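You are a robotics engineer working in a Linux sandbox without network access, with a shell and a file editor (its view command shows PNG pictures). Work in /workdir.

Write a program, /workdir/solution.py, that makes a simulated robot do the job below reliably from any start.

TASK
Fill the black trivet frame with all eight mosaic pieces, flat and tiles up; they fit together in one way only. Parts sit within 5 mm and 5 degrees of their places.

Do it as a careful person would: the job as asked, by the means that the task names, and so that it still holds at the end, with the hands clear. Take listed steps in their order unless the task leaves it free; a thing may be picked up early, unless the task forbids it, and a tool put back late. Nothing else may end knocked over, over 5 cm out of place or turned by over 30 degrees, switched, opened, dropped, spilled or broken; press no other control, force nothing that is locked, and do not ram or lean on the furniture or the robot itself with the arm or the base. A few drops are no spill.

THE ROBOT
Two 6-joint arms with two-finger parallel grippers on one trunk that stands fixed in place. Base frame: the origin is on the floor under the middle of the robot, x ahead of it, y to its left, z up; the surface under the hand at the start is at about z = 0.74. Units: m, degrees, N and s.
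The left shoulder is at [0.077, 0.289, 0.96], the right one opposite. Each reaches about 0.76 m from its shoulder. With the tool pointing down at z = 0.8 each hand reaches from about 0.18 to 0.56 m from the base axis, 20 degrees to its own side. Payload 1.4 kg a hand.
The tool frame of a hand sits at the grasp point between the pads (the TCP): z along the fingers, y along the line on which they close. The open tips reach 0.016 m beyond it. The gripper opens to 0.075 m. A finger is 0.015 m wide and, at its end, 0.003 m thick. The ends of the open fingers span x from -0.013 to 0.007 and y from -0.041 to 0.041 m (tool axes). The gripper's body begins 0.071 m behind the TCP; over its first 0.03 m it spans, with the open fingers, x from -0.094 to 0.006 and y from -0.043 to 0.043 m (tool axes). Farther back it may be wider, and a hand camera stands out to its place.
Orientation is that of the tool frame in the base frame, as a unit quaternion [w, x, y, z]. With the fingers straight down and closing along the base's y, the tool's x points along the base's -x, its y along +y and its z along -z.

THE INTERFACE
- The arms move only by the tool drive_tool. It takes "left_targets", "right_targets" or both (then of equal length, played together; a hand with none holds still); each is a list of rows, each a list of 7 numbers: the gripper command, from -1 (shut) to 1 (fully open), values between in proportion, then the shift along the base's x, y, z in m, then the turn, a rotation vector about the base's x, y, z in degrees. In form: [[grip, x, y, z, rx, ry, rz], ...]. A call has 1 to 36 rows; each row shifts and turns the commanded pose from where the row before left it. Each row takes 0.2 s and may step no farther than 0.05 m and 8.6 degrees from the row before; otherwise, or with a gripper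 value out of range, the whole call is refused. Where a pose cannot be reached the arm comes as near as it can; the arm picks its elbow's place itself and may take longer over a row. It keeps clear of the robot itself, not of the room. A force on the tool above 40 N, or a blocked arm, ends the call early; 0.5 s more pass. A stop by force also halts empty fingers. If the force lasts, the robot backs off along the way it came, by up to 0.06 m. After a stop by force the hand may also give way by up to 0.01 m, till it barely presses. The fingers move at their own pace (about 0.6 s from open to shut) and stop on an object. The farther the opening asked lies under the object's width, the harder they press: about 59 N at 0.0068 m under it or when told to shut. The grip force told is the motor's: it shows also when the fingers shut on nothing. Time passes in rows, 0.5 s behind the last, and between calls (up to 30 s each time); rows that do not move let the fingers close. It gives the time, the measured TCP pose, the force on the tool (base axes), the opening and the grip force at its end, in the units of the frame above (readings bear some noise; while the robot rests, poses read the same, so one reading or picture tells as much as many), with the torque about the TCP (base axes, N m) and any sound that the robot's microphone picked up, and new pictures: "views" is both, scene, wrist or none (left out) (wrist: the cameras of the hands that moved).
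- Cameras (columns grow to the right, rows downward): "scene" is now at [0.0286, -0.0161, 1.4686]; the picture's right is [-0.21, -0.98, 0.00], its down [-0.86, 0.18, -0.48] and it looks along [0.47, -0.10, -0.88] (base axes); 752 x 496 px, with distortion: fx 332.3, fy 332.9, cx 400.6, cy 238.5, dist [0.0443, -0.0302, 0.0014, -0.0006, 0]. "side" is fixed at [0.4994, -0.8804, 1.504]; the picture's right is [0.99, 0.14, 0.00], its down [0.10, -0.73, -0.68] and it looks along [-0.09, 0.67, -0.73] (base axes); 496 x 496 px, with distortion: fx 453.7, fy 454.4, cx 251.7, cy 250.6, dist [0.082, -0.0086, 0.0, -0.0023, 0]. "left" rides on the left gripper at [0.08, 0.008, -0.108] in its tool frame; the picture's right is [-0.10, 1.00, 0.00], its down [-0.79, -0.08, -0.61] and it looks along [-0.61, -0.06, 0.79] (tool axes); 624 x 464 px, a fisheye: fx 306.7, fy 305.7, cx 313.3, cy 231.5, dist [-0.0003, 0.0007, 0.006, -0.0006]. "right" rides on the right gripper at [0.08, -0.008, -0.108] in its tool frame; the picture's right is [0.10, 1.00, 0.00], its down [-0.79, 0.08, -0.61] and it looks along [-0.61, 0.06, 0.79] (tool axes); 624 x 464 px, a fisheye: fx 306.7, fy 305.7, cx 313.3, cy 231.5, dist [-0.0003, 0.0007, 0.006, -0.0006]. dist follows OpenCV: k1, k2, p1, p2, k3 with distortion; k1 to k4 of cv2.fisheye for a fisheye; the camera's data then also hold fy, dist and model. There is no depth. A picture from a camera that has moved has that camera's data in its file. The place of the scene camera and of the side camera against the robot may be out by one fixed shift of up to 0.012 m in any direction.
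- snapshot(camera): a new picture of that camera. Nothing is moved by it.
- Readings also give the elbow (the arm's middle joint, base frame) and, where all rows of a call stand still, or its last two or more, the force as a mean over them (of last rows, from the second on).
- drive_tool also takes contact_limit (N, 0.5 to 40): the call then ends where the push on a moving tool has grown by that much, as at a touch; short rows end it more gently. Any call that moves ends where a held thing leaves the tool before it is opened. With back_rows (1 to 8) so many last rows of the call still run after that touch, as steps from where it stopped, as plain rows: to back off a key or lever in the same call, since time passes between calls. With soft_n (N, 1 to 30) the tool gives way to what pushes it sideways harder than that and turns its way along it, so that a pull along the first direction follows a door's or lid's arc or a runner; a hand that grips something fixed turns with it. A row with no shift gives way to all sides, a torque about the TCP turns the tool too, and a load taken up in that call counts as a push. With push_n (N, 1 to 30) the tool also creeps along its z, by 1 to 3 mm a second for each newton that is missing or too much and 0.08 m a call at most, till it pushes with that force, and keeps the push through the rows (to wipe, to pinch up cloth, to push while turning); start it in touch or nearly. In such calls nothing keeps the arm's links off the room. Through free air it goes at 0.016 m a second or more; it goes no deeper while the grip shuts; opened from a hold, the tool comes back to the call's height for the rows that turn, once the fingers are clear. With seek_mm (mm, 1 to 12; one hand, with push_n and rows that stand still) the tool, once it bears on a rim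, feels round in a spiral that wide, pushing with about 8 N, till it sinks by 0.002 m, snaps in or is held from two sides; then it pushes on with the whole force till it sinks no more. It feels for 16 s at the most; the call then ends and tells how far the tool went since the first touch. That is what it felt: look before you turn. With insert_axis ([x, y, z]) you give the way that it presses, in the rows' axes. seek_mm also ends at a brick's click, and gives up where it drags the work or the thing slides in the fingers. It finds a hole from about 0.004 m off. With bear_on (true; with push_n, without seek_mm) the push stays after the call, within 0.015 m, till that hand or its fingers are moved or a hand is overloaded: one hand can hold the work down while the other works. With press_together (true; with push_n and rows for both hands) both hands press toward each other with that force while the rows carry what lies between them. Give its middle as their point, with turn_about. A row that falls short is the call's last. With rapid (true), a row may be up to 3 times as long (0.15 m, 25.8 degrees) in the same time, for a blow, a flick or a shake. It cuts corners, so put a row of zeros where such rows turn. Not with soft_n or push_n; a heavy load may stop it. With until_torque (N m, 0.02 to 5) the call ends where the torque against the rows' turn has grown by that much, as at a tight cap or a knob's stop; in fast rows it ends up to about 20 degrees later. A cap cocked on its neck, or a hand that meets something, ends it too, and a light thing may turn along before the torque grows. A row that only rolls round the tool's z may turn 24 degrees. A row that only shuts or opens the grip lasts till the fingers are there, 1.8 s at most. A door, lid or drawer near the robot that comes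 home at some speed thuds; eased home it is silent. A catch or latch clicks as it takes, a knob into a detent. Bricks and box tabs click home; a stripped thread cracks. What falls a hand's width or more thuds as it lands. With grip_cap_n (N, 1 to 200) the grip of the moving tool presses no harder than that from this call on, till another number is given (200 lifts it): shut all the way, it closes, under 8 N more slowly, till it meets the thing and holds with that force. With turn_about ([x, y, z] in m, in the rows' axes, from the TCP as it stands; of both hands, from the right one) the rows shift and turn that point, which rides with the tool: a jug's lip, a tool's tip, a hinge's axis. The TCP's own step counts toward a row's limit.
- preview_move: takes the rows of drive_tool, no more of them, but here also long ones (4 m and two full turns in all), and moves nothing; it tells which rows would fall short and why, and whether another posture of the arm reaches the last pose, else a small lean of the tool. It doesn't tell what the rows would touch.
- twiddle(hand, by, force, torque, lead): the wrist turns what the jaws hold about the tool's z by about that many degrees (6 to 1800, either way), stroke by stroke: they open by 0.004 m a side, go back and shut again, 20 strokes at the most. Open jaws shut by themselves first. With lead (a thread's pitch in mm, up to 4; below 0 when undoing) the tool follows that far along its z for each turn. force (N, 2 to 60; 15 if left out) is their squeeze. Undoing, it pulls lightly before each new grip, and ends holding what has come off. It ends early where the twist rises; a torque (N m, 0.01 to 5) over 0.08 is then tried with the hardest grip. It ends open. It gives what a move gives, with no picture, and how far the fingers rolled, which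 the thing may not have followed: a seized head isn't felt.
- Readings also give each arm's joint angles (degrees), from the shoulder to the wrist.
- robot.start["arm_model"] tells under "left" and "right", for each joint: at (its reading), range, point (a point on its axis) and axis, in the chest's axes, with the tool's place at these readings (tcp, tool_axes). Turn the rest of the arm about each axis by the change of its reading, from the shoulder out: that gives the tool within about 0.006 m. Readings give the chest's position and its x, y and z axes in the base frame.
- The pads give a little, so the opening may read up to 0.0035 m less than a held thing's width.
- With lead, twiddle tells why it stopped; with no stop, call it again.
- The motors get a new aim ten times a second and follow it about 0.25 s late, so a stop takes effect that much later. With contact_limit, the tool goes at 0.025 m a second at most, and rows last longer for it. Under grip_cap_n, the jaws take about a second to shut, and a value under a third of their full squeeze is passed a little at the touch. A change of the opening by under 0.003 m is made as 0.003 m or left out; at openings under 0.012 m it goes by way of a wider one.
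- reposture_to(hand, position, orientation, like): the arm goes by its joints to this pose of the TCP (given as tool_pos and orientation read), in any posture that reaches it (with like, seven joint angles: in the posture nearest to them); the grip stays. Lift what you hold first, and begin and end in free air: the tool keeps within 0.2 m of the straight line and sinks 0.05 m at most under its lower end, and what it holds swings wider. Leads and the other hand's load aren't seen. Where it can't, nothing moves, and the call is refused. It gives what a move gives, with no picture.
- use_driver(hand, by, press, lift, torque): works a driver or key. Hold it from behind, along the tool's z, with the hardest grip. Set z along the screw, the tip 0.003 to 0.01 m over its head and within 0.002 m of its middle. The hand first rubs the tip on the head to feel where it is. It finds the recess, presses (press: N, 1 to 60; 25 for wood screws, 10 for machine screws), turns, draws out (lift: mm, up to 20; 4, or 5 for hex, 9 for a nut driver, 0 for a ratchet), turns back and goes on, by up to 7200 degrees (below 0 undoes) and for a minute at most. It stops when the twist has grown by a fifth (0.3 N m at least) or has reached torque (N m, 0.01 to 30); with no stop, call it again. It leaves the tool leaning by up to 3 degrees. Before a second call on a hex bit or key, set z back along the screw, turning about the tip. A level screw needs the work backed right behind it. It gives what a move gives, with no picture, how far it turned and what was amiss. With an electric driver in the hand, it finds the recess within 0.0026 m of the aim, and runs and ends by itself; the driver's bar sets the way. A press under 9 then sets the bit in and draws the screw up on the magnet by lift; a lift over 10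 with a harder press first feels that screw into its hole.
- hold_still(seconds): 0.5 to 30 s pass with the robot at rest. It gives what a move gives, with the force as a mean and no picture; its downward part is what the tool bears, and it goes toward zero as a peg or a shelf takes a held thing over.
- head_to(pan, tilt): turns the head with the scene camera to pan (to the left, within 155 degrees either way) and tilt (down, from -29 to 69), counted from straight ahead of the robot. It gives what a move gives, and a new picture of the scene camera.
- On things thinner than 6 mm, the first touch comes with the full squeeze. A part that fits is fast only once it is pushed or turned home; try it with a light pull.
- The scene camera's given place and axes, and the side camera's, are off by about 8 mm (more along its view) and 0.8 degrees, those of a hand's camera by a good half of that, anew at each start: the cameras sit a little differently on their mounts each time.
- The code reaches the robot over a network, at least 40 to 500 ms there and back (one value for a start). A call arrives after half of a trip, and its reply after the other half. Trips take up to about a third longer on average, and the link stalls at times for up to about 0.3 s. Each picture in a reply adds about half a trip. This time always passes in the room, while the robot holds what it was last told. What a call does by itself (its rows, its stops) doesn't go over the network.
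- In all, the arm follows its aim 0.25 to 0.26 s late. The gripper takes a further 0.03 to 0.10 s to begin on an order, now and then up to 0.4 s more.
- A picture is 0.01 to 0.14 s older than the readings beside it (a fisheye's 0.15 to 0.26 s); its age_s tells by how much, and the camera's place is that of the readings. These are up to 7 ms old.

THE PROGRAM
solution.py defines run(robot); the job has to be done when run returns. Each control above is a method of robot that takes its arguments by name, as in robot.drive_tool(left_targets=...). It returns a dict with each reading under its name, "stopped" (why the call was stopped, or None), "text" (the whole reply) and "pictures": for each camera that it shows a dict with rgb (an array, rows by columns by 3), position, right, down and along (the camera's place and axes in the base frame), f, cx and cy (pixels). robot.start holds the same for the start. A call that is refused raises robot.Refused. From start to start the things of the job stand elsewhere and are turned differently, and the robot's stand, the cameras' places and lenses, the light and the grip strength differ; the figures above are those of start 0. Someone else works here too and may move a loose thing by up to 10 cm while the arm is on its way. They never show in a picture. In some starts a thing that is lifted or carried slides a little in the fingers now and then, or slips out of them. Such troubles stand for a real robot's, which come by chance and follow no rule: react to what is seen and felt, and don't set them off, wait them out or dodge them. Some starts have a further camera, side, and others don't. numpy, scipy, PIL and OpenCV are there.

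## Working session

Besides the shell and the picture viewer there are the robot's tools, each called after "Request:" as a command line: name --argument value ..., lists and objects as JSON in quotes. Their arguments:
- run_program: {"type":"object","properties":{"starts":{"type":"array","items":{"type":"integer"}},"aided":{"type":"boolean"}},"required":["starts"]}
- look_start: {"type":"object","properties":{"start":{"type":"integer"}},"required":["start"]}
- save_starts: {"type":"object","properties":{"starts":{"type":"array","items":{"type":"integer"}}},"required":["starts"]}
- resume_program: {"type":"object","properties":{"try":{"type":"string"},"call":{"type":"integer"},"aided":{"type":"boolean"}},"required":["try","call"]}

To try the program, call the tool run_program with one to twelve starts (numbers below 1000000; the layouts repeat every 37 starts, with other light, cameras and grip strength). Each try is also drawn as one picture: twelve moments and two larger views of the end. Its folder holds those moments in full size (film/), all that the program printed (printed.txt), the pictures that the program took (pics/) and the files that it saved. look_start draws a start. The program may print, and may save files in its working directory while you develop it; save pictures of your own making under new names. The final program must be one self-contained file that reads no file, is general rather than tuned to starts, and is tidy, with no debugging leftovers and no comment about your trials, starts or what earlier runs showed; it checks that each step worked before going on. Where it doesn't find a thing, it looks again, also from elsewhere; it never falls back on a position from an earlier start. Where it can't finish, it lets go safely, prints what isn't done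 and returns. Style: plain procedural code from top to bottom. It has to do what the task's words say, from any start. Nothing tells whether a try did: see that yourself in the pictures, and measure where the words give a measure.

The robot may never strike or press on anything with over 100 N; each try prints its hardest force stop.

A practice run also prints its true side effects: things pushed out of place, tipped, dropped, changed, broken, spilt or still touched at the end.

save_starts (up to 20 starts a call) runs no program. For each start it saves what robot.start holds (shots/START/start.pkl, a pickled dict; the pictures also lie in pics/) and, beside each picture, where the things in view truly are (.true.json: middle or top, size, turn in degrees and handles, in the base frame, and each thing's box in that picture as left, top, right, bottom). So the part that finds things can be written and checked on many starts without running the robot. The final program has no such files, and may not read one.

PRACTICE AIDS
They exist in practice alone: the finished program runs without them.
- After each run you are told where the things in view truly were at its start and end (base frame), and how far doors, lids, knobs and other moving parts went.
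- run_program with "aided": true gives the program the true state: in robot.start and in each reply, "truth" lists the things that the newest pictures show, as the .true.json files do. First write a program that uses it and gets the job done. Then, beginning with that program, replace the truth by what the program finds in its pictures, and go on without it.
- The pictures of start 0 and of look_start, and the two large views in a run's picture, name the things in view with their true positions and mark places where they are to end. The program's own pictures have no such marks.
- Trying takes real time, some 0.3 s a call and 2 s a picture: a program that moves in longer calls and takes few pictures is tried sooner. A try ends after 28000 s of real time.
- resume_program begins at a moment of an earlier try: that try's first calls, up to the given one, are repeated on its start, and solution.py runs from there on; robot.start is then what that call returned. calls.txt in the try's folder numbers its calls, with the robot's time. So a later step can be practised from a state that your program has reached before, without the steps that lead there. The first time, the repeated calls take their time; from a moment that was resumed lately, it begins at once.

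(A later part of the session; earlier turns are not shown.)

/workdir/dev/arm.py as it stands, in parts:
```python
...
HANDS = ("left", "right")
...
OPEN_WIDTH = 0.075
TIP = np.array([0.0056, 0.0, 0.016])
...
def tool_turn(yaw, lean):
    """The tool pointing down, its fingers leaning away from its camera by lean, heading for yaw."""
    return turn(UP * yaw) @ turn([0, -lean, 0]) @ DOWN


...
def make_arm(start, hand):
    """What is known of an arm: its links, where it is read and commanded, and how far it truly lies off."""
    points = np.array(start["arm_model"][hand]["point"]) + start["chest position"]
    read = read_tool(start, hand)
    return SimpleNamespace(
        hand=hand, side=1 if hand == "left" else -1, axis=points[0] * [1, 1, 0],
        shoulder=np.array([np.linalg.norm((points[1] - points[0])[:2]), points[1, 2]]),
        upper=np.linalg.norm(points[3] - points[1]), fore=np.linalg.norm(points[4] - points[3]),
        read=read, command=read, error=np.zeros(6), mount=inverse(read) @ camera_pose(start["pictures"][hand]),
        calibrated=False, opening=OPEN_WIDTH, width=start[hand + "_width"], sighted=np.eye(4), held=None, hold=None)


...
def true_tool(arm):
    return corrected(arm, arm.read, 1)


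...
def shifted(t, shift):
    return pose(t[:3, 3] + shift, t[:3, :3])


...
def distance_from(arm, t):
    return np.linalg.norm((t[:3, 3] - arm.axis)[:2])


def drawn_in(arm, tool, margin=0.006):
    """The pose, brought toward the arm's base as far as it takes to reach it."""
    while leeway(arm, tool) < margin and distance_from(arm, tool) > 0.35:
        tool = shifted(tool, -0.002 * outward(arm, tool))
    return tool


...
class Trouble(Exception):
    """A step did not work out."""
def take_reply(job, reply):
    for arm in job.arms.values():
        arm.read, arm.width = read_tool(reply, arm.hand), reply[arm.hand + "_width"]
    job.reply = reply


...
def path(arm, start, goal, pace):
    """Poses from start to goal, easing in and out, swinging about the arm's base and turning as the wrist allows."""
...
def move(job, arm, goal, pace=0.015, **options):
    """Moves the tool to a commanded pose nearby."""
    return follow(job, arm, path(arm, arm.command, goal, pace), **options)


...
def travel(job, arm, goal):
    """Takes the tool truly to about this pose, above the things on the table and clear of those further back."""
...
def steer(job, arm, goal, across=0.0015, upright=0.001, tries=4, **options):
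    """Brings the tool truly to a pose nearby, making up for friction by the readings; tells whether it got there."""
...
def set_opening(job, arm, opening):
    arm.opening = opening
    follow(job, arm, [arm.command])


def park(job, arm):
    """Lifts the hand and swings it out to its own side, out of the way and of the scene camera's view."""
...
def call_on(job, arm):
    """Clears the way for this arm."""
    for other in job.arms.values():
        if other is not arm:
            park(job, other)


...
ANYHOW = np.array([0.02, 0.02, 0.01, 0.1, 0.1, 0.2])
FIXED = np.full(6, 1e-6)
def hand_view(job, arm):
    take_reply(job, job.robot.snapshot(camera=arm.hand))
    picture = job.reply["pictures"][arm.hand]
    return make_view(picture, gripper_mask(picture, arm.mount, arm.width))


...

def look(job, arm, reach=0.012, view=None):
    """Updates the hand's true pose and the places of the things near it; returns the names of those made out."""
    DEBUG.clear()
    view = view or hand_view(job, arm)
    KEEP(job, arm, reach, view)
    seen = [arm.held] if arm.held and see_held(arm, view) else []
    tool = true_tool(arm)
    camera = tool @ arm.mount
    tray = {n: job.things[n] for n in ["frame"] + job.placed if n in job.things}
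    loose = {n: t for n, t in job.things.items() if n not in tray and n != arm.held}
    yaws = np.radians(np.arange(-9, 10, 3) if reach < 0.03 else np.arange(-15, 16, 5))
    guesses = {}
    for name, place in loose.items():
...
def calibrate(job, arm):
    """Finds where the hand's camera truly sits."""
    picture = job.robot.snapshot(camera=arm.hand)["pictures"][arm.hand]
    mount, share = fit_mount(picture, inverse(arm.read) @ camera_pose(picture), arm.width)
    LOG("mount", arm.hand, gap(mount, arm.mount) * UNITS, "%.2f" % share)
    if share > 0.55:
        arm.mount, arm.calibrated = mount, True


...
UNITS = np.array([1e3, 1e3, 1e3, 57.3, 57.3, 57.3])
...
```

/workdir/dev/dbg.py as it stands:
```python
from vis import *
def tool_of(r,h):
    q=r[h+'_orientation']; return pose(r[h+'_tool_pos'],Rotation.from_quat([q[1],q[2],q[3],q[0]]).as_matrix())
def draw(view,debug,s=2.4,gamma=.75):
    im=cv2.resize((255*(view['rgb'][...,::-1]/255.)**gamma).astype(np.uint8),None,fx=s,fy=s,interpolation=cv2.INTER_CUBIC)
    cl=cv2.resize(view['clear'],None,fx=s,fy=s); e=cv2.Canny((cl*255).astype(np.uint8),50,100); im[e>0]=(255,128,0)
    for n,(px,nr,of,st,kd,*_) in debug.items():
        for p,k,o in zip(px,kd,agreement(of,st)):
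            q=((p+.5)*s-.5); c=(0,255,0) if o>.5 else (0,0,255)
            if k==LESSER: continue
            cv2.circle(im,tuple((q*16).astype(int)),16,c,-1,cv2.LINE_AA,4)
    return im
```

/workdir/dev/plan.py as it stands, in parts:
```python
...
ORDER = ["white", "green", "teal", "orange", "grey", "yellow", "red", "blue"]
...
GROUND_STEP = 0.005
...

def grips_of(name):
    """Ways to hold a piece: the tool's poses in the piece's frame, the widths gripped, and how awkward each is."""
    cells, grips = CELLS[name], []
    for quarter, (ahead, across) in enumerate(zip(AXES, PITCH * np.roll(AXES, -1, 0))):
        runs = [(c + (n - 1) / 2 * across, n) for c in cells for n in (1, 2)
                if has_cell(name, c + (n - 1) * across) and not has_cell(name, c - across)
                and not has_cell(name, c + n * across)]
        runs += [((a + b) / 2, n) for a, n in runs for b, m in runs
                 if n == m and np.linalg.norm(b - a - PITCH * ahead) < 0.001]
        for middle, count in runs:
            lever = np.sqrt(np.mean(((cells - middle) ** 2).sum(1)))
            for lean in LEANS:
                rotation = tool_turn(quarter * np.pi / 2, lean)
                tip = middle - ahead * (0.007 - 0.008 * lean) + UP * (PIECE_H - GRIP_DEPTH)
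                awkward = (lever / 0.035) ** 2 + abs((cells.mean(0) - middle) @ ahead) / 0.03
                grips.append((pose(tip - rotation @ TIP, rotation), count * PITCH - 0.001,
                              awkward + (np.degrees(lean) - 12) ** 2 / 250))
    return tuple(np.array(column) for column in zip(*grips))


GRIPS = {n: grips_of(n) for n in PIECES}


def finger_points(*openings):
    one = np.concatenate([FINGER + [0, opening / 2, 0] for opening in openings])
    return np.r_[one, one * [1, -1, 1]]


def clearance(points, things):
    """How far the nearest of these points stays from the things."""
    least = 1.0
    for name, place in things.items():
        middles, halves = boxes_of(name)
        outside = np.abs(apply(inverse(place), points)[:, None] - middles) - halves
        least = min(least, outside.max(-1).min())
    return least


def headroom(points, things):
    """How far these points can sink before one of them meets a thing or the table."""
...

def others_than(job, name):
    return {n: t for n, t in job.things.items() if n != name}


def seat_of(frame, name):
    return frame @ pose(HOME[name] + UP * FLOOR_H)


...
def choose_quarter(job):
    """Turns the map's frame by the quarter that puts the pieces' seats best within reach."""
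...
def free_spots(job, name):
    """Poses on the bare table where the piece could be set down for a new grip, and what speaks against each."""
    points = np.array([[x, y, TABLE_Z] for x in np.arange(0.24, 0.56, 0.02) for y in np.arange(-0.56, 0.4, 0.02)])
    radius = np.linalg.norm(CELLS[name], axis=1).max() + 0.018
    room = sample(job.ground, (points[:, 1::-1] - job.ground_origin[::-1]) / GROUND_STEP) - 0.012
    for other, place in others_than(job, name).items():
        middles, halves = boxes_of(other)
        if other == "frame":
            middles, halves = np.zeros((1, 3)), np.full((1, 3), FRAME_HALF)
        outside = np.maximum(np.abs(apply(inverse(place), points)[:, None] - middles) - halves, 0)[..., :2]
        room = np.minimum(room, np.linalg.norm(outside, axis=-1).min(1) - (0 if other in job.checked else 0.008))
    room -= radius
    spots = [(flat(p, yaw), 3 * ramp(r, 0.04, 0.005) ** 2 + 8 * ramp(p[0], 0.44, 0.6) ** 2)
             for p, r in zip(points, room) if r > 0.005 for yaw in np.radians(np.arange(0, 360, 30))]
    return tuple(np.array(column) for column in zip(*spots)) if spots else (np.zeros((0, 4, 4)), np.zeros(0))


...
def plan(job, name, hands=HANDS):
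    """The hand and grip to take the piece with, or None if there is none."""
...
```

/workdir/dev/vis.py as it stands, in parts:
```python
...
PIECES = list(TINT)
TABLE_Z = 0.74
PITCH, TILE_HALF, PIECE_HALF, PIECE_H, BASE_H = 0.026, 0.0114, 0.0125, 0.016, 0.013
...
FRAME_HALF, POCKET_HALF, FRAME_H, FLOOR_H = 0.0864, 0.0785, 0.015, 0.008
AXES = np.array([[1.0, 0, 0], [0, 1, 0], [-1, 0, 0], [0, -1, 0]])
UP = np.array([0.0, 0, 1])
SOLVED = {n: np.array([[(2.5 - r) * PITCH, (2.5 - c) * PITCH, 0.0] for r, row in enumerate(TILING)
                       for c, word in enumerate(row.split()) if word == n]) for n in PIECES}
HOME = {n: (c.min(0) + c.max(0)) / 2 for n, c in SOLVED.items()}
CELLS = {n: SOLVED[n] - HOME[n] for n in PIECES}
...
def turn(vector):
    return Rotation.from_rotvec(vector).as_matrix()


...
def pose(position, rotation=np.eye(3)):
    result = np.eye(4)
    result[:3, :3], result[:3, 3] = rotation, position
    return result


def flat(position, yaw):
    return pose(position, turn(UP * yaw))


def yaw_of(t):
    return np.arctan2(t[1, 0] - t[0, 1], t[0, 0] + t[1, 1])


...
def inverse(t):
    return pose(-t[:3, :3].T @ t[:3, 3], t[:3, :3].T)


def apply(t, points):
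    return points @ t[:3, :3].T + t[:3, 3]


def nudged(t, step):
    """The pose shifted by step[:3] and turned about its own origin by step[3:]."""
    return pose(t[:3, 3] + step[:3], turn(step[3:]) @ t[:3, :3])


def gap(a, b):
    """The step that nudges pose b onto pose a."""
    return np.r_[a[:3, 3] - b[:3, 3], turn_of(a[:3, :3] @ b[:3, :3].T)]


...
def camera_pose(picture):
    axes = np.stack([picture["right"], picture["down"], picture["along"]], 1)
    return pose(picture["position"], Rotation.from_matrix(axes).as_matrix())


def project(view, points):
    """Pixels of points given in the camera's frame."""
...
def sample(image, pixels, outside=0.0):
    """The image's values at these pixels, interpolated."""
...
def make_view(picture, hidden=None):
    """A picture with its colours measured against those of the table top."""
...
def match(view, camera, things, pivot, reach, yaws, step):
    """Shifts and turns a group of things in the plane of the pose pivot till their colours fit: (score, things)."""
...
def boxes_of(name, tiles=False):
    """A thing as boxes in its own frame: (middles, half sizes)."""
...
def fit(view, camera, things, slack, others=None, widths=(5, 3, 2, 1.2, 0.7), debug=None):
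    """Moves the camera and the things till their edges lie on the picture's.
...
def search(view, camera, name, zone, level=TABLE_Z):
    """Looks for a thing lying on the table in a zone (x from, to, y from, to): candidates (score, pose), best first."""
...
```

```bash
cd /workdir; df -h . | tail -1; du -sh runs; cp dev/act.py dev/act_old.py
python - <<'E'
import re
p=open('dev/plan.py').read()
# move GRIPS table below helpers, add finger-room preference
p=p.replace('''GRIPS = {n: grips_of(n) for n in PIECES}


def finger_points''','''def finger_points''')
old=p[p.index('def grips_of'):p.index('def finger_points')]
p=p.replace(old,'')
new=old.replace('''    cells, grips = CELLS[name], []
''','''    cells, grips = CELLS[name], []
    earlier = {n: pose(HOME[n] - HOME[name] + UP * TABLE_Z) for n in ORDER[:ORDER.index(name)]}
''').replace('''                awkward = (lever / 0.035) ** 2 + abs((cells.mean(0) - middle) @ ahead) / 0.03
                grips.append((pose(tip - rotation @ TIP, rotation), count * PITCH - 0.001,
                              awkward + (np.degrees(lean) - 12) ** 2 / 250))
''','''                grip, width = pose(tip - rotation @ TIP, rotation), count * PITCH - 0.001
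                hemmed = headroom(apply(grip, finger_points(width, width + 0.01)) + UP * TABLE_Z, earlier) < 0
                grips.append((grip, width, (lever / 0.035) ** 2 + abs((cells.mean(0) - middle) @ ahead) / 0.03
                              + (np.degrees(lean) - 12) ** 2 / 250 + hemmed))
''')
p=p.replace('def others_than',new+'GRIPS = {n: grips_of(n) for n in PIECES}\n\n\ndef others_than')
open('dev/plan.py','w').write(p)
E
cat > dev/act.py <<'E'
from plan import *
import collections
# ---------------------------------------------------------------- the survey

WORK_ZONE = (0.16, 0.86, -0.78, 0.56)


def map_ground(job, view, camera):
    """Notes for each place on the table how far it is from the table's edge and from things that are no part of the job."""
    xs, ys = np.arange(*WORK_ZONE[:2], GROUND_STEP), np.arange(*WORK_ZONE[2:], GROUND_STEP)
    grid = np.stack([*np.meshgrid(xs, ys, indexing="ij"), np.full((len(xs), len(ys)), TABLE_Z)], -1)
    bare = sample(view["table"], project(view, apply(inverse(camera), grid))) > 0.3
    for name, place in job.things.items():
        middles, halves = footprint(name)
        bare |= (np.abs(apply(inverse(place), grid)[..., None, :] - middles) - halves)[..., :2].max(-1).min(-1) < 0.025
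    bare = cv2.morphologyEx(bare.astype(np.uint8), cv2.MORPH_CLOSE, np.ones((3, 3)))
    job.ground = cv2.distanceTransform(np.pad(bare, 1), cv2.DIST_L2, 5)[1:-1, 1:-1] * GROUND_STEP
    job.ground_origin = grid[0, 0, :2]


def overviews(job):
    """Views of the table, each with its camera's pose: from the head, from the side, and from both hands."""
    for arm in job.arms.values():
        park(job, arm)
    for pan in (-12, -35, 12):
        picture = job.robot.head_to(pan=pan, tilt=58)["pictures"]["scene"]
        yield make_view(picture), camera_pose(picture)
    if "side" in job.robot.start["pictures"]:
        picture = job.robot.snapshot(camera="side")["pictures"]["side"]
        yield make_view(picture), camera_pose(picture)
    for arm in job.arms.values():
        for way in np.radians([30, -5, -40]) * arm.side:
            spot = arm.axis + [0.36 * np.cos(way), 0.36 * np.sin(way), TABLE_Z + 0.2]
            travel(job, arm, pose(spot, tool_turn(way, np.radians(10))))
            yield hand_view(job, arm), true_tool(arm) @ arm.mount
        park(job, arm)


def survey(job):
    """Draws the map anew: finds the frame with what is in it, and the loose pieces."""
    tray = {n: job.things[n] for n in ["frame"] + job.placed if n in job.things}
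    job.things, job.checked, job.ground = {}, set(), None
    for view, camera in overviews(job):
        if tray and "frame" not in job.things:
            score, found = match(view, camera, tray, tray["frame"], 0.15, np.radians(np.arange(-40, 41, 8)), 0.006)
            score, found = match(view, camera, found, found["frame"], 0.008, np.radians(np.arange(-6, 7, 2)), 0.002)
            job.things.update(found if score > 0.35 else {})
        missing = [n for n in ["frame"] + PIECES if n not in job.things and n not in tray]
        candidates = [(score, n, place) for n in missing for score, place in search(view, camera, n, WORK_ZONE)]
        for score, name, place in sorted(candidates, key=lambda c: -c[0]):
            taken = any(np.linalg.norm(gap(place, t)[:2]) < 0.02 for n, t in job.things.items() if n not in tray)
            if score > 0.55 and name not in job.things and not taken:
                LOG("survey", name, "%.2f" % score, place[:2, 3] * 100, "%.0f" % np.degrees(yaw_of(place)))
                job.things[name] = place
        if job.ground is None:
            map_ground(job, view, camera)
        if len(job.things) > len(PIECES):
            break
    job.things = {**tray, **job.things}
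    if len(job.things) <= len(PIECES):
        raise Trouble("cannot find: " + ", ".join(n for n in ["frame"] + PIECES if n not in job.things))
    job.stale = False


def inspect(job):
    """Looks into the frame from close by with the nearer hand; returns that arm."""
    frame = job.things["frame"]
    arm = min(job.arms.values(), key=lambda a: distance_from(a, frame))
    call_on(job, arm)
    way = np.arctan2(*(frame[:3, 3] - arm.axis)[[1, 0]])
    set_opening(job, arm, OPEN_WIDTH)
    travel(job, arm, pose(frame[:3, 3] + UP * 0.11, tool_turn(way, np.radians(15))))
    sight(job, arm, "frame", 0.05)
    return arm


def sight(job, arm, name, reach=0.012):
    """Looks with the hand's camera, wider and wider till this thing is made out."""
    for span in (reach, 0.05, 0.13):
        seen = look(job, arm, span)
        if name in seen or (name != "frame" and see_askew(job, arm, name, min(span, 0.05))):
            return seen
    job.stale = True
    raise Trouble("lost sight of " + name)


def see_askew(job, arm, name, reach):
    """Measures in the hand's last view a piece that may lie at any height and slant; tells whether it was made out."""
    camera, others, last = true_tool(arm) @ arm.mount, others_than(job, name), job.things[name]
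    slack, best = {"camera": FIXED, name: ANYHOW}, (0, last)
    slants = [np.zeros(3)] + [s * a for s in (0.13, 0.3) for a in AXES]
    guesses = [last] + [pose([*last[:2, 3], TABLE_Z + height], turn(slant) @ turn(UP * yaw_of(last)))
                        for slant in slants for height in (0.008, 0.016, 0.024)]
    for guess in guesses:
        score, found = 1.0, {name: guess}
        if guess is not last:
            score, found = match(arm.view, camera, found, flat(guess[:3, 3], 0), reach + 0.015,
                                 np.radians(np.arange(-15, 16, 5)), 0.002)
        if score > 0.35:
            _, found, quality = fit(arm.view, camera, found, slack, others)
            count, share = quality[name]
            best = max(best, (share * (count >= 15), found[name]), key=lambda b: b[0])
        if best[0] > 0.85:
            break
    LOG("askew", name, "%.2f" % best[0], "heights", heights(name, best[1]) * 1e3)
    if best[0] > 0.65:
        job.things[name] = best[1]
        job.askew.add(name)
    return best[0] > 0.65


# ---------------------------------------------------------------- taking and setting down

def heights(name, place):
    """How high the underside of each of the piece's cells is above the table."""
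    return apply(place, CELLS[name])[:, 2] - TABLE_Z


def carried(arm):
    return true_tool(arm) @ arm.hold


def check_hold(job, arm):
    """Makes sure that the piece is still in the fingers."""
    if arm.width < arm.gripped - 0.004:
        name, job.stale = arm.held, True
        let_go(job, arm)
        raise Trouble(name + " slipped out of the fingers")


def let_go(job, arm):
    """Opens the fingers a little and draws the hand up."""
    job.things[arm.held], arm.held = carried(arm), None
    set_opening(job, arm, min(arm.gripped + 0.01, OPEN_WIDTH))
    move(job, arm, drawn_in(arm, shifted(arm.command, UP * 0.045), 0.002), pace=0.012)


def pick(job, name, choice):
    """Grips the piece and lifts it; returns the choice of grip and route as it stands after a close look."""
    arm, (grips, widths, _) = choice.arm, GRIPS[name]
    call_on(job, arm)
    arm.opening = OPEN_WIDTH
    travel(job, arm, shifted(job.things[name] @ grips[choice.grip], UP * 0.07))
    sight(job, arm, name, 0.05)
    choice = plan(job, name, [arm.hand])
    if choice is None:
        raise Trouble("no grip on " + name)
    grip, width = grips[choice.grip], widths[choice.grip]
    job.shunned[name, arm.hand][choice.grip] += 0.7
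    arm.opening = width + 0.016
    travel(job, arm, shifted(job.things[name] @ grip, UP * 0.024))
    for _ in range(4):
        sight(job, arm, name)
        goal = job.things[name] @ grip
        miss = gap(goal, true_tool(arm))
        LOG("  pick miss", miss * UNITS)
        if np.linalg.norm(miss[:2]) < 0.006 and np.linalg.norm(miss[3:]) < 0.06:
            break
        steer(job, arm, drawn_in(arm, shifted(goal, UP * 0.02), 0.002), tries=1)
    steer(job, arm, shifted(goal, UP * 0.012), tries=1)
    steer(job, arm, goal, across=0.002, upright=0.0012, contact_limit=14)
    miss = apply(inverse(grip @ pose(TIP)) @ inverse(job.things[name]) @ true_tool(arm), TIP)
    LOG("  at grasp", miss * 1e3)
    arm.hold = inverse(grip @ pose(miss * [1, 0, 1]))
    set_opening(job, arm, 0)
    arm.held, arm.gripped = name, width
    if abs(arm.width + 0.001 - width) > 0.003:
        let_go(job, arm)
        raise Trouble("missed the grip on " + name)
    job.askew.discard(name)
    move(job, arm, drawn_in(arm, shifted(arm.command, UP * 0.025), 0.002), pace=0.008)
    check_hold(job, arm)
    look(job, arm)
    return choice


def set_down(job, arm, spot):
    """Lays the held piece on the table."""
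    travel(job, arm, shifted(spot, UP * 0.034) @ inverse(arm.hold))
    check_hold(job, arm)
    before = job.things["frame"]
    look(job, arm, 0.04)
    check_hold(job, arm)
    spot = shifted(spot, gap(job.things["frame"], before)[:3])
    steer(job, arm, shifted(spot, UP * 0.01) @ inverse(arm.hold), tries=1, contact_limit=14)
    steer(job, arm, shifted(spot, -UP * 0.002) @ inverse(arm.hold), across=1, upright=0.002, tries=2, contact_limit=12)
    name = arm.held
    LOG("  set down", heights(name, carried(arm)) * 1e3)
    let_go(job, arm)
    job.things[name] = flat([*job.things[name][:2, 3], TABLE_Z], yaw_of(job.things[name]))
    job.checked.discard(name)
    look(job, arm)


# ---------------------------------------------------------------- seating a piece

HOVER_H, BESIDE_H = 0.030, 0.019


def in_frame(job, name, place):
    """The middles of the piece's cells, along the frame's sides from its middle."""
    return apply(inverse(job.things["frame"]) @ place, CELLS[name])[:, :2]


def side_gaps(job, name, cells):
    """The gaps between cells at these places in the frame and each cell of the other pieces in it."""
    others = np.concatenate([in_frame(job, n, job.things[n]) for n in job.placed if n != name] + [np.ones((1, 2))])
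    return np.abs(cells[..., None, :] - others).max(-1) - 2 * PIECE_HALF


def rim_gap(cells):
    return POCKET_HALF - PIECE_HALF - np.abs(cells).max()


def entry_of(job, name):
    """The pose in the frame, near the seat, at which the piece passes its neighbours most freely, and the gap there."""
    line = np.arange(-0.009, 0.0091, 0.00025)
    shifts = np.stack(np.meshgrid(line, line), -1).reshape(-1, 1, 2)
    options = []
    for yaw in np.radians(np.arange(-3, 3.1, 1)):
        gaps = side_gaps(job, name, (CELLS[name] @ turn(UP * yaw).T + HOME[name])[:, :2] + shifts)
        risk = np.exp(-gaps / 0.001).sum((1, 2)) + (shifts ** 2).sum((1, 2)) / 0.012 ** 2 + (yaw / 0.08) ** 2
        i = risk.argmin()
        options.append((risk[i], flat(HOME[name] + np.r_[shifts[i, 0], 0], yaw), gaps[i].min()))
    return min(options, key=lambda option: option[0])[1:]


def inward_of(name):
    """The way in the frame that leads away from the rims which the piece's seat lies against."""
    edge = 2.4 * PITCH
    return (SOLVED[name].min(0) < -edge) * 1.0 - (SOLVED[name].max(0) > edge)


def watch(job, arm, reach=0.012):
    """Looks at the held piece and the frame; returns the piece's cells in the frame and their heights."""
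    check_hold(job, arm)
    sight(job, arm, "frame", reach)
    check_hold(job, arm)
    place = carried(arm)
    return in_frame(job, arm.held, place), heights(arm.held, place)


def hold_at(job, arm, place, height, **options):
    """Brings the held piece to a pose in the frame at this height."""
    steer(job, arm, job.things["frame"] @ shifted(place, UP * height) @ inverse(arm.hold), **options)


def lower(job, arm, depth):
    move(job, arm, shifted(arm.command, -UP * depth), pace=0.005, contact_limit=12)


def enter(job, arm):
    """Lowers the held piece between its neighbours, to just above the rim."""
    name = arm.held
    travel(job, arm, job.things["frame"] @ shifted(entry_of(job, name)[0], UP * 0.036) @ inverse(arm.hold))
    cells, levels = watch(job, arm, 0.05)
    for attempt in range(30):
        entry, room = entry_of(job, name)
        free = side_gaps(job, name, cells).min()
        off = gap(carried(arm), job.things["frame"] @ entry)
        LOG("  enter", attempt, "free %.1f of %.1f" % (min(free, 1) * 1e3, min(room, 1) * 1e3), "off", off * UNITS, "levels", levels * 1e3)
        if levels.max() < 0.0222 and free > -0.001:
            return
        aimed = free > min(0.0018, room - 0.0006) and np.linalg.norm(off[:2]) < 0.006 and np.ptp(levels) < 0.0025
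        if aimed:
            lower(job, arm, levels.mean() - BESIDE_H)
        else:
            if levels.min() < 0.026:
                move(job, arm, shifted(arm.command, UP * (HOVER_H - levels.min())), pace=0.005)
            hold_at(job, arm, entry, HOVER_H, across=max(0.0005, min(room, 0.003) / 2), upright=0.002)
        cells, levels = watch(job, arm)
    raise Trouble(name + " does not pass its neighbours")


def home_in(job, arm):
    """Pushes the held piece in from over the rim and lowers it as far as the fingers can go."""
    name = arm.held
    target = pose(HOME[name] + 0.0018 * inward_of(name))
    cells, levels = in_frame(job, name, carried(arm)), heights(name, carried(arm))
    for attempt in range(12):
        off = np.abs(cells - apply(target, CELLS[name])[:, :2]).max()
        fingers = apply(true_tool(arm), finger_points(arm.gripped, arm.gripped + 0.01))
        depth = min(levels.min() - FLOOR_H, headroom(fingers, {n: job.things[n] for n in ["frame"] + job.placed}))
        LOG("  home", attempt, "rim %.1f off %.1f depth %.1f" % (rim_gap(cells) * 1e3, off * 1e3, depth * 1e3), "levels", levels * 1e3)
        inside = levels.max() < FRAME_H - 0.002
        if not inside and (rim_gap(cells) < 0.0011 - 0.0001 * attempt or off > 0.0022 + 0.0002 * attempt):
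            if levels.min() < 0.0165:
                move(job, arm, shifted(arm.command, UP * (BESIDE_H - levels.min())), pace=0.005)
            hold_at(job, arm, target, BESIDE_H, across=0.001, upright=0.0015, tries=3, contact_limit=15)
        elif depth > 0.002:
            lower(job, arm, depth)
        else:
            return
        cells, levels = watch(job, arm)


def is_seated(job, name):
    place = job.things[name]
    return (heights(name, place).max() < FLOOR_H + 0.003
            and np.abs(in_frame(job, name, place) - SOLVED[name][:, :2]).max() < 0.0055)


def seat(job, arm):
    """Puts the held piece in its place and checks that it lies there."""
    name = arm.held
    enter(job, arm)
    home_in(job, arm)
    let_go(job, arm)
    job.things[name] = flat([*job.things[name][:2, 3], TABLE_Z + FLOOR_H], yaw_of(job.things[name]))
    job.askew.add(name)
    sight(job, arm, "frame")
    see_askew(job, arm, name, 0.005)
    LOG("  seated?", name, is_seated(job, name), gap(job.things[name], seat_of(job.things["frame"], name)) * UNITS)
    if is_seated(job, name):
        job.things[name] = flat([*job.things[name][:2, 3], TABLE_Z + FLOOR_H], yaw_of(job.things[name]))
        job.askew.discard(name)
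        job.placed.append(name)


# ---------------------------------------------------------------- the job

def begin(robot):
    job = SimpleNamespace(robot=robot, arms={h: make_arm(robot.start, h) for h in HANDS}, things={}, placed=[],
                          checked=set(), askew=set(), stale=True, turned=False,
                          shunned={(n, h): np.zeros(len(GRIPS[n][0])) for n in PIECES for h in HANDS})
    take_reply(job, robot.start)
    for arm in job.arms.values():
        calibrate(job, arm)
    return job


def step(job):
    """Does the next thing that the job needs."""
    if job.stale:
        survey(job)
    if not job.turned:
        inspect(job)
        choose_quarter(job)
        job.turned = True
    name = next(n for n in ORDER if n not in job.placed)
    choice = plan(job, name)
    if choice is None:
        raise Trouble("no grip on " + name)
    choice = pick(job, name, choice)
    if choice.spot is None:
        seat(job, choice.arm)
    else:
        set_down(job, choice.arm, choice.spot)
E
python - <<'E'
p=open('/workdir/dev/plan.py').read()
p=p.replace('''        middles, halves = boxes_of(other)
        if other == "frame":
            middles, halves = np.zeros((1, 3)), np.full((1, 3), FRAME_HALF)
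''','''        middles, halves = footprint(other)
''').replace('def clearance(','''def footprint(name):
    return (np.zeros((1, 3)), np.full((1, 3), FRAME_HALF)) if name == "frame" else boxes_of(name)


def clearance(''')
open('/workdir/dev/plan.py','w').write(p)
a=open('/workdir/dev/arm.py').read()
a=a.replace('''def look(job, arm, reach=0.012, view=None):''','''def look(job, arm, reach=0.012):''').replace('''    view = view or hand_view(job, arm)
''','''    view = arm.view = hand_view(job, arm)
''').replace("held=None, hold=None)","view=None, held=None, hold=None, gripped=0.0)")
open('/workdir/dev/arm.py','w').write(a)
E
cat > dev/hook.py <<'E'
import sys,os,pickle,time,copy,numpy as np,cv2
from dbg import draw
np.set_printoptions(precision=1,suppress=True,linewidth=220)
class Wrap:
    def __init__(s,robot):
        s._r=robot; s.start=robot.start; s.Refused=robot.Refused; s.n=0; s.log=[]; s.last=robot.start; s.keep=[]
    def __getattr__(s,k):
        f=getattr(s._r,k)
        def g(**kw):
            r=f(**kw); s.n+=1
            if r.get('stopped') or 'out of reach' in r['text']: print('   !call',s.n,k,(r.get('stopped') or '')[:110],[l for l in r['text'].split('\n') if 'out of reach' in l])
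            snd=[l for l in r['text'].split('\n') if 'sound' in l or 'heard' in l or 'thud' in l]
            if snd: print('   !sound',s.n,snd)
            s.log.append((k,kw,{a:({c:{x:y for x,y in p.items() if x!='rgb'} for c,p in b.items()} if a=='pictures' else b) for a,b in r.items()}))
            s.last=r
            return r
        return g
def state(job):
    d={k:v for k,v in vars(job).items() if k not in('robot','reply','arms')}
    d['arms']={h:type(a)(**{**vars(a),'view':None}) for h,a in job.arms.items()}
    return copy.deepcopy(d)
def install(robot,images=True,n0=0):
    import arm,plan,act
    w=Wrap(robot); w.n=n0; os.makedirs('dbg',exist_ok=True)
    def LOG(*a,view=None):
        print('[%d]'%w.n,*a)
        if view is not None and images: cv2.imwrite('dbg/%04d.jpg'%w.n,draw(view,arm.DEBUG,s=1.5),[1,80])
    def KEEP(job,a,reach,view):
        d=state(job); d.pop('ground',None); d.pop('shunned',None)
        w.keep.append((w.n,a.hand,reach,d,{k:v for k,v in job.reply['pictures'][a.hand].items() if k!='rgb'}))
    for m in(arm,plan,act): m.LOG=LOG; m.KEEP=KEEP
    return w
def save(job,tag=None):
    pickle.dump(state(job),open(f'state_{tag or job.robot.n}.pkl','wb')); print('--- saved at call',job.robot.n,'clock',job.robot.last.get('clock'),'placed',len(job.placed))
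def dump(w):
    pickle.dump((w.log,w.keep),open('log.pkl','wb'))
def load(robot,fn):
    from types import SimpleNamespace
    return SimpleNamespace(robot=robot,reply=robot.start,**pickle.load(open(fn,'rb')))
E
cat > solution.py <<'E'
import sys; sys.path.insert(0,'/workdir/dev')
import hook, traceback
from act import *
def run(robot):
    robot=hook.install(robot)
    job=begin(robot)
    troubles=0
    try:
        for _ in range(24):
            if len(job.placed)==8: break
            try: step(job)
            except Trouble as t:
                print('TROUBLE',t); troubles+=1
                if troubles>1 or any(a.held for a in job.arms.values()): break
            hook.save(job)
        print('PLACED',job.placed)
    except Exception: traceback.print_exc(file=sys.stdout)
    hook.dump(robot)
E
cd dev; python -c "
import time;t=time.time()
import act;print(time.time()-t,{n:len(g[0]) for n,g in act.GRIPS.items()})"
```

```text
/dev/vda        252G  1.8G   80G   3% /
195M	runs
0.7423810958862305 {'red': 72, 'yellow': 48, 'orange': 72, 'blue': 60, 'teal': 60, 'green': 60, 'grey': 60, 'white': 60}
```

```bash
cd /workdir; python - <<'E'
a=open('dev/act.py').read()
a=a.replace('''    miss = apply(inverse(grip @ pose(TIP)) @ inverse(job.things[name]) @ true_tool(arm), TIP)
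    LOG("  at grasp", miss * 1e3)
    arm.hold = inverse(grip @ pose(miss * [1, 0, 1]))
''','''    miss = gap(inverse(job.things[name] @ grip) @ true_tool(arm) @ pose(TIP), pose(TIP))
    LOG("  at grasp", miss * UNITS)
    arm.hold = inverse(grip @ nudged(pose(TIP), miss * [1, 0, 1, 0, 1, 0]) @ pose(-TIP))
''')
open('dev/act.py','w').write(a)
E
```

```text
(no output)
```

Request:
run_program --starts '[9]' --aided true

```text
start 9: the program ran to its end; ended at 18 s after 8 calls; force stops 0; side effects: none; picture: runs/011_start9/film.png
truly, at the start (base frame, m): trivet frame middle [0.501, -0.108, 0.747], turned -5.0 degrees; mosaic piece middle [0.353, -0.251, 0.748], turned -57.0 degrees; mosaic piece middle [0.461, 0.195, 0.748], turned -170.0 degrees; mosaic piece middle [0.603, -0.414, 0.748], turned -119.0 degrees; mosaic piece middle [0.321, -0.056, 0.748], turned 5.0 degrees; mosaic piece middle [0.466, -0.321, 0.748], turned -45.0 degrees; mosaic piece middle [0.593, 0.225, 0.748], turned 159.0 degrees; mosaic piece middle [0.409, -0.477, 0.748], turned -39.0 degrees; mosaic piece middle [0.466, 0.065, 0.748], turned 162.0 degrees
truly, at the end (base frame, m): trivet frame middle [0.501, -0.108, 0.747], turned -5.0 degrees; mosaic piece middle [0.353, -0.251, 0.748], turned -57.0 degrees; mosaic piece middle [0.461, 0.195, 0.748], turned -170.0 degrees; mosaic piece middle [0.603, -0.414, 0.748], turned -119.0 degrees; mosaic piece middle [0.321, -0.056, 0.748], turned 5.0 degrees; mosaic piece middle [0.466, -0.321, 0.748], turned -45.0 degrees; mosaic piece middle [0.593, 0.225, 0.748], turned 159.0 degrees; mosaic piece middle [0.409, -0.477, 0.748], turned -39.0 degrees; mosaic piece middle [0.466, 0.065, 0.748], turned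 162.0 degrees; leaflet middle [0.721, -0.14, 0.873], turned 90.0 degrees; gift carton back top flap middle [0.941, -0.065, 0.751], turned to 0.0 degrees (shut 90.0, open 0.0); gift carton front top flap middle [0.941, -0.215, 0.742], turned to 0.0 degrees (shut 90.0, open 0.0); gift carton left top flap middle [0.945, -0.25, 0.748], turned to 0.0 degrees (shut 90.0, open 0.0)
truly, parts that move: gift carton back top flap turns from 90 (shut) to 0 (open) degrees: 0 at the start, 0 to 0 on the way, 0 at the end; gift carton front top flap turns from 90 (shut) to 0 (open) degrees: 0 at the start, 0 to 0 on the way, 0 at the end; gift carton left top flap turns from 90 (shut) to 0 (open) degrees: 0 at the start, 0 to 0 on the way, 0 at the end
[1] mount left [ 2.5  3.5  3.5  0.   0.3 -0.2] 0.86
[2] mount right [-10.8  -1.4   3.3  -0.    0.   -0. ] 0.81
[5] survey red 0.87 [48.4  4.4] 162
[5] survey teal 0.87 [33.6 -7.6] 4
[5] survey grey 0.87 [ 48.5 -34.9] -46
[5] survey white 0.87 [48.4 17.3] -170
[5] survey frame 0.87 [ 52.5 -13.1] -5
[5] survey green 0.86 [61.8 20.6] 160
[5] survey blue 0.85 [ 62.9 -44.8] -120
[5] survey yellow 0.81 [ 36.9 -27.4] -58
[5] survey orange 0.75 [ 42.7 -50.9] -40
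Traceback (most recent call last):
  File "solution.py", line 11, in run
    try: step(job)
         ~~~~^^^^^
  File "/workdir/dev/act.py", line 337, in step
    inspect(job)
    ~~~~~~~^^^^^
  File "/workdir/dev/act.py", line 73, in inspect
    sight(job, arm, "frame", 0.05)
    ~~~~~^^^^^^^^^^^^^^^^^^^^^^^^^
  File "/workdir/dev/act.py", line 80, in sight
    seen = look(job, arm, span)
  File "/workdir/dev/arm.py", line 256, in look
    view = arm.view = hand_view(job, arm)
                      ~~~~~~~~~^^^^^^^^^^
  File "/workdir/dev/arm.py", line 223, in hand_view
    take_reply(job, job.robot.snapshot(camera=arm.hand))
    ~~~~~~~~~~^^^^^^^^^^^^^^^^^^^^^^^^^^^^^^^^^^^^^^^^^^
  File "/workdir/dev/arm.py", line 115, in take_reply
    arm.read, arm.width = read_tool(reply, arm.hand), reply[arm.hand + "_width"]
                          ~~~~~~~~~^^^^^^^^^^^^^^^^^
  File "/workdir/dev/arm.py", line 27, in read_tool
    w, x, y, z = reply[hand + "_orientation"]
                 ~~~~~^^^^^^^^^^^^^^^^^^^^^^^
KeyError: 'left_orientation'
```

```bash
cd /workdir; python - <<'E'
a=open('dev/arm.py').read()
a=a.replace('''    take_reply(job, job.robot.snapshot(camera=arm.hand))
    picture = job.reply["pictures"][arm.hand]
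''','''    picture = job.robot.snapshot(camera=arm.hand)["pictures"][arm.hand]
''')
open('dev/arm.py','w').write(a)
a=open('dev/hook.py').read()
a=a.replace("job.reply['pictures'][a.hand].items()","w.last['pictures'][a.hand].items()").replace("job.robot.last.get('clock')","job.reply.get('clock')")
open('dev/hook.py','w').write(a)
E
sed -i 's/^    robot=hook.install(robot)/    sys.stdout=open("out.txt","w",buffering=1); robot=hook.install(robot)/' solution.py
```

```text
(no output)
```

Request:
run_program --starts '[9]' --aided true

```text
start 9: the program ran to its end; ended at 403 s after 265 calls; force stops 0; side effects: tv teal is still touched; picture: runs/012_start9/film.png
truly, at the start (base frame, m): trivet frame middle [0.501, -0.108, 0.747], turned -5.0 degrees; mosaic piece middle [0.353, -0.251, 0.748], turned -57.0 degrees; mosaic piece middle [0.461, 0.195, 0.748], turned -170.0 degrees; mosaic piece middle [0.603, -0.414, 0.748], turned -119.0 degrees; mosaic piece middle [0.321, -0.056, 0.748], turned 5.0 degrees; mosaic piece middle [0.466, -0.321, 0.748], turned -45.0 degrees; mosaic piece middle [0.593, 0.225, 0.748], turned 159.0 degrees; mosaic piece middle [0.409, -0.477, 0.748], turned -39.0 degrees; mosaic piece middle [0.466, 0.065, 0.748], turned 162.0 degrees
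truly, at the end (base frame, m): trivet frame middle [0.501, -0.108, 0.747], turned -5.0 degrees; mosaic piece middle [0.353, -0.251, 0.748], turned -57.0 degrees; mosaic piece middle [0.554, -0.101, 0.756], turned 175.0 degrees; mosaic piece middle [0.603, -0.414, 0.748], turned -119.0 degrees; mosaic piece middle [0.483, -0.066, 0.786], turned 174.0 degrees; mosaic piece middle [0.466, -0.321, 0.748], turned -45.0 degrees; mosaic piece middle [0.54, -0.072, 0.756], turned 175.0 degrees; mosaic piece middle [0.409, -0.477, 0.748], turned -39.0 degrees; mosaic piece middle [0.535, 0.05, 0.748], turned 163.0 degrees; leaflet middle [0.721, -0.14, 0.873], turned 90.0 degrees
truly, parts that move: gift carton back top flap turns from 90 (shut) to 0 (open) degrees: 0 at the start, 0 to 0 on the way, 0 at the end; gift carton front top flap turns from 90 (shut) to 0 (open) degrees: 0 at the start, 0 to 0 on the way, 0 at the end; gift carton left top flap turns from 90 (shut) to 0 (open) degrees: 0 at the start, 0 to 0 on the way, 0 at the end
```

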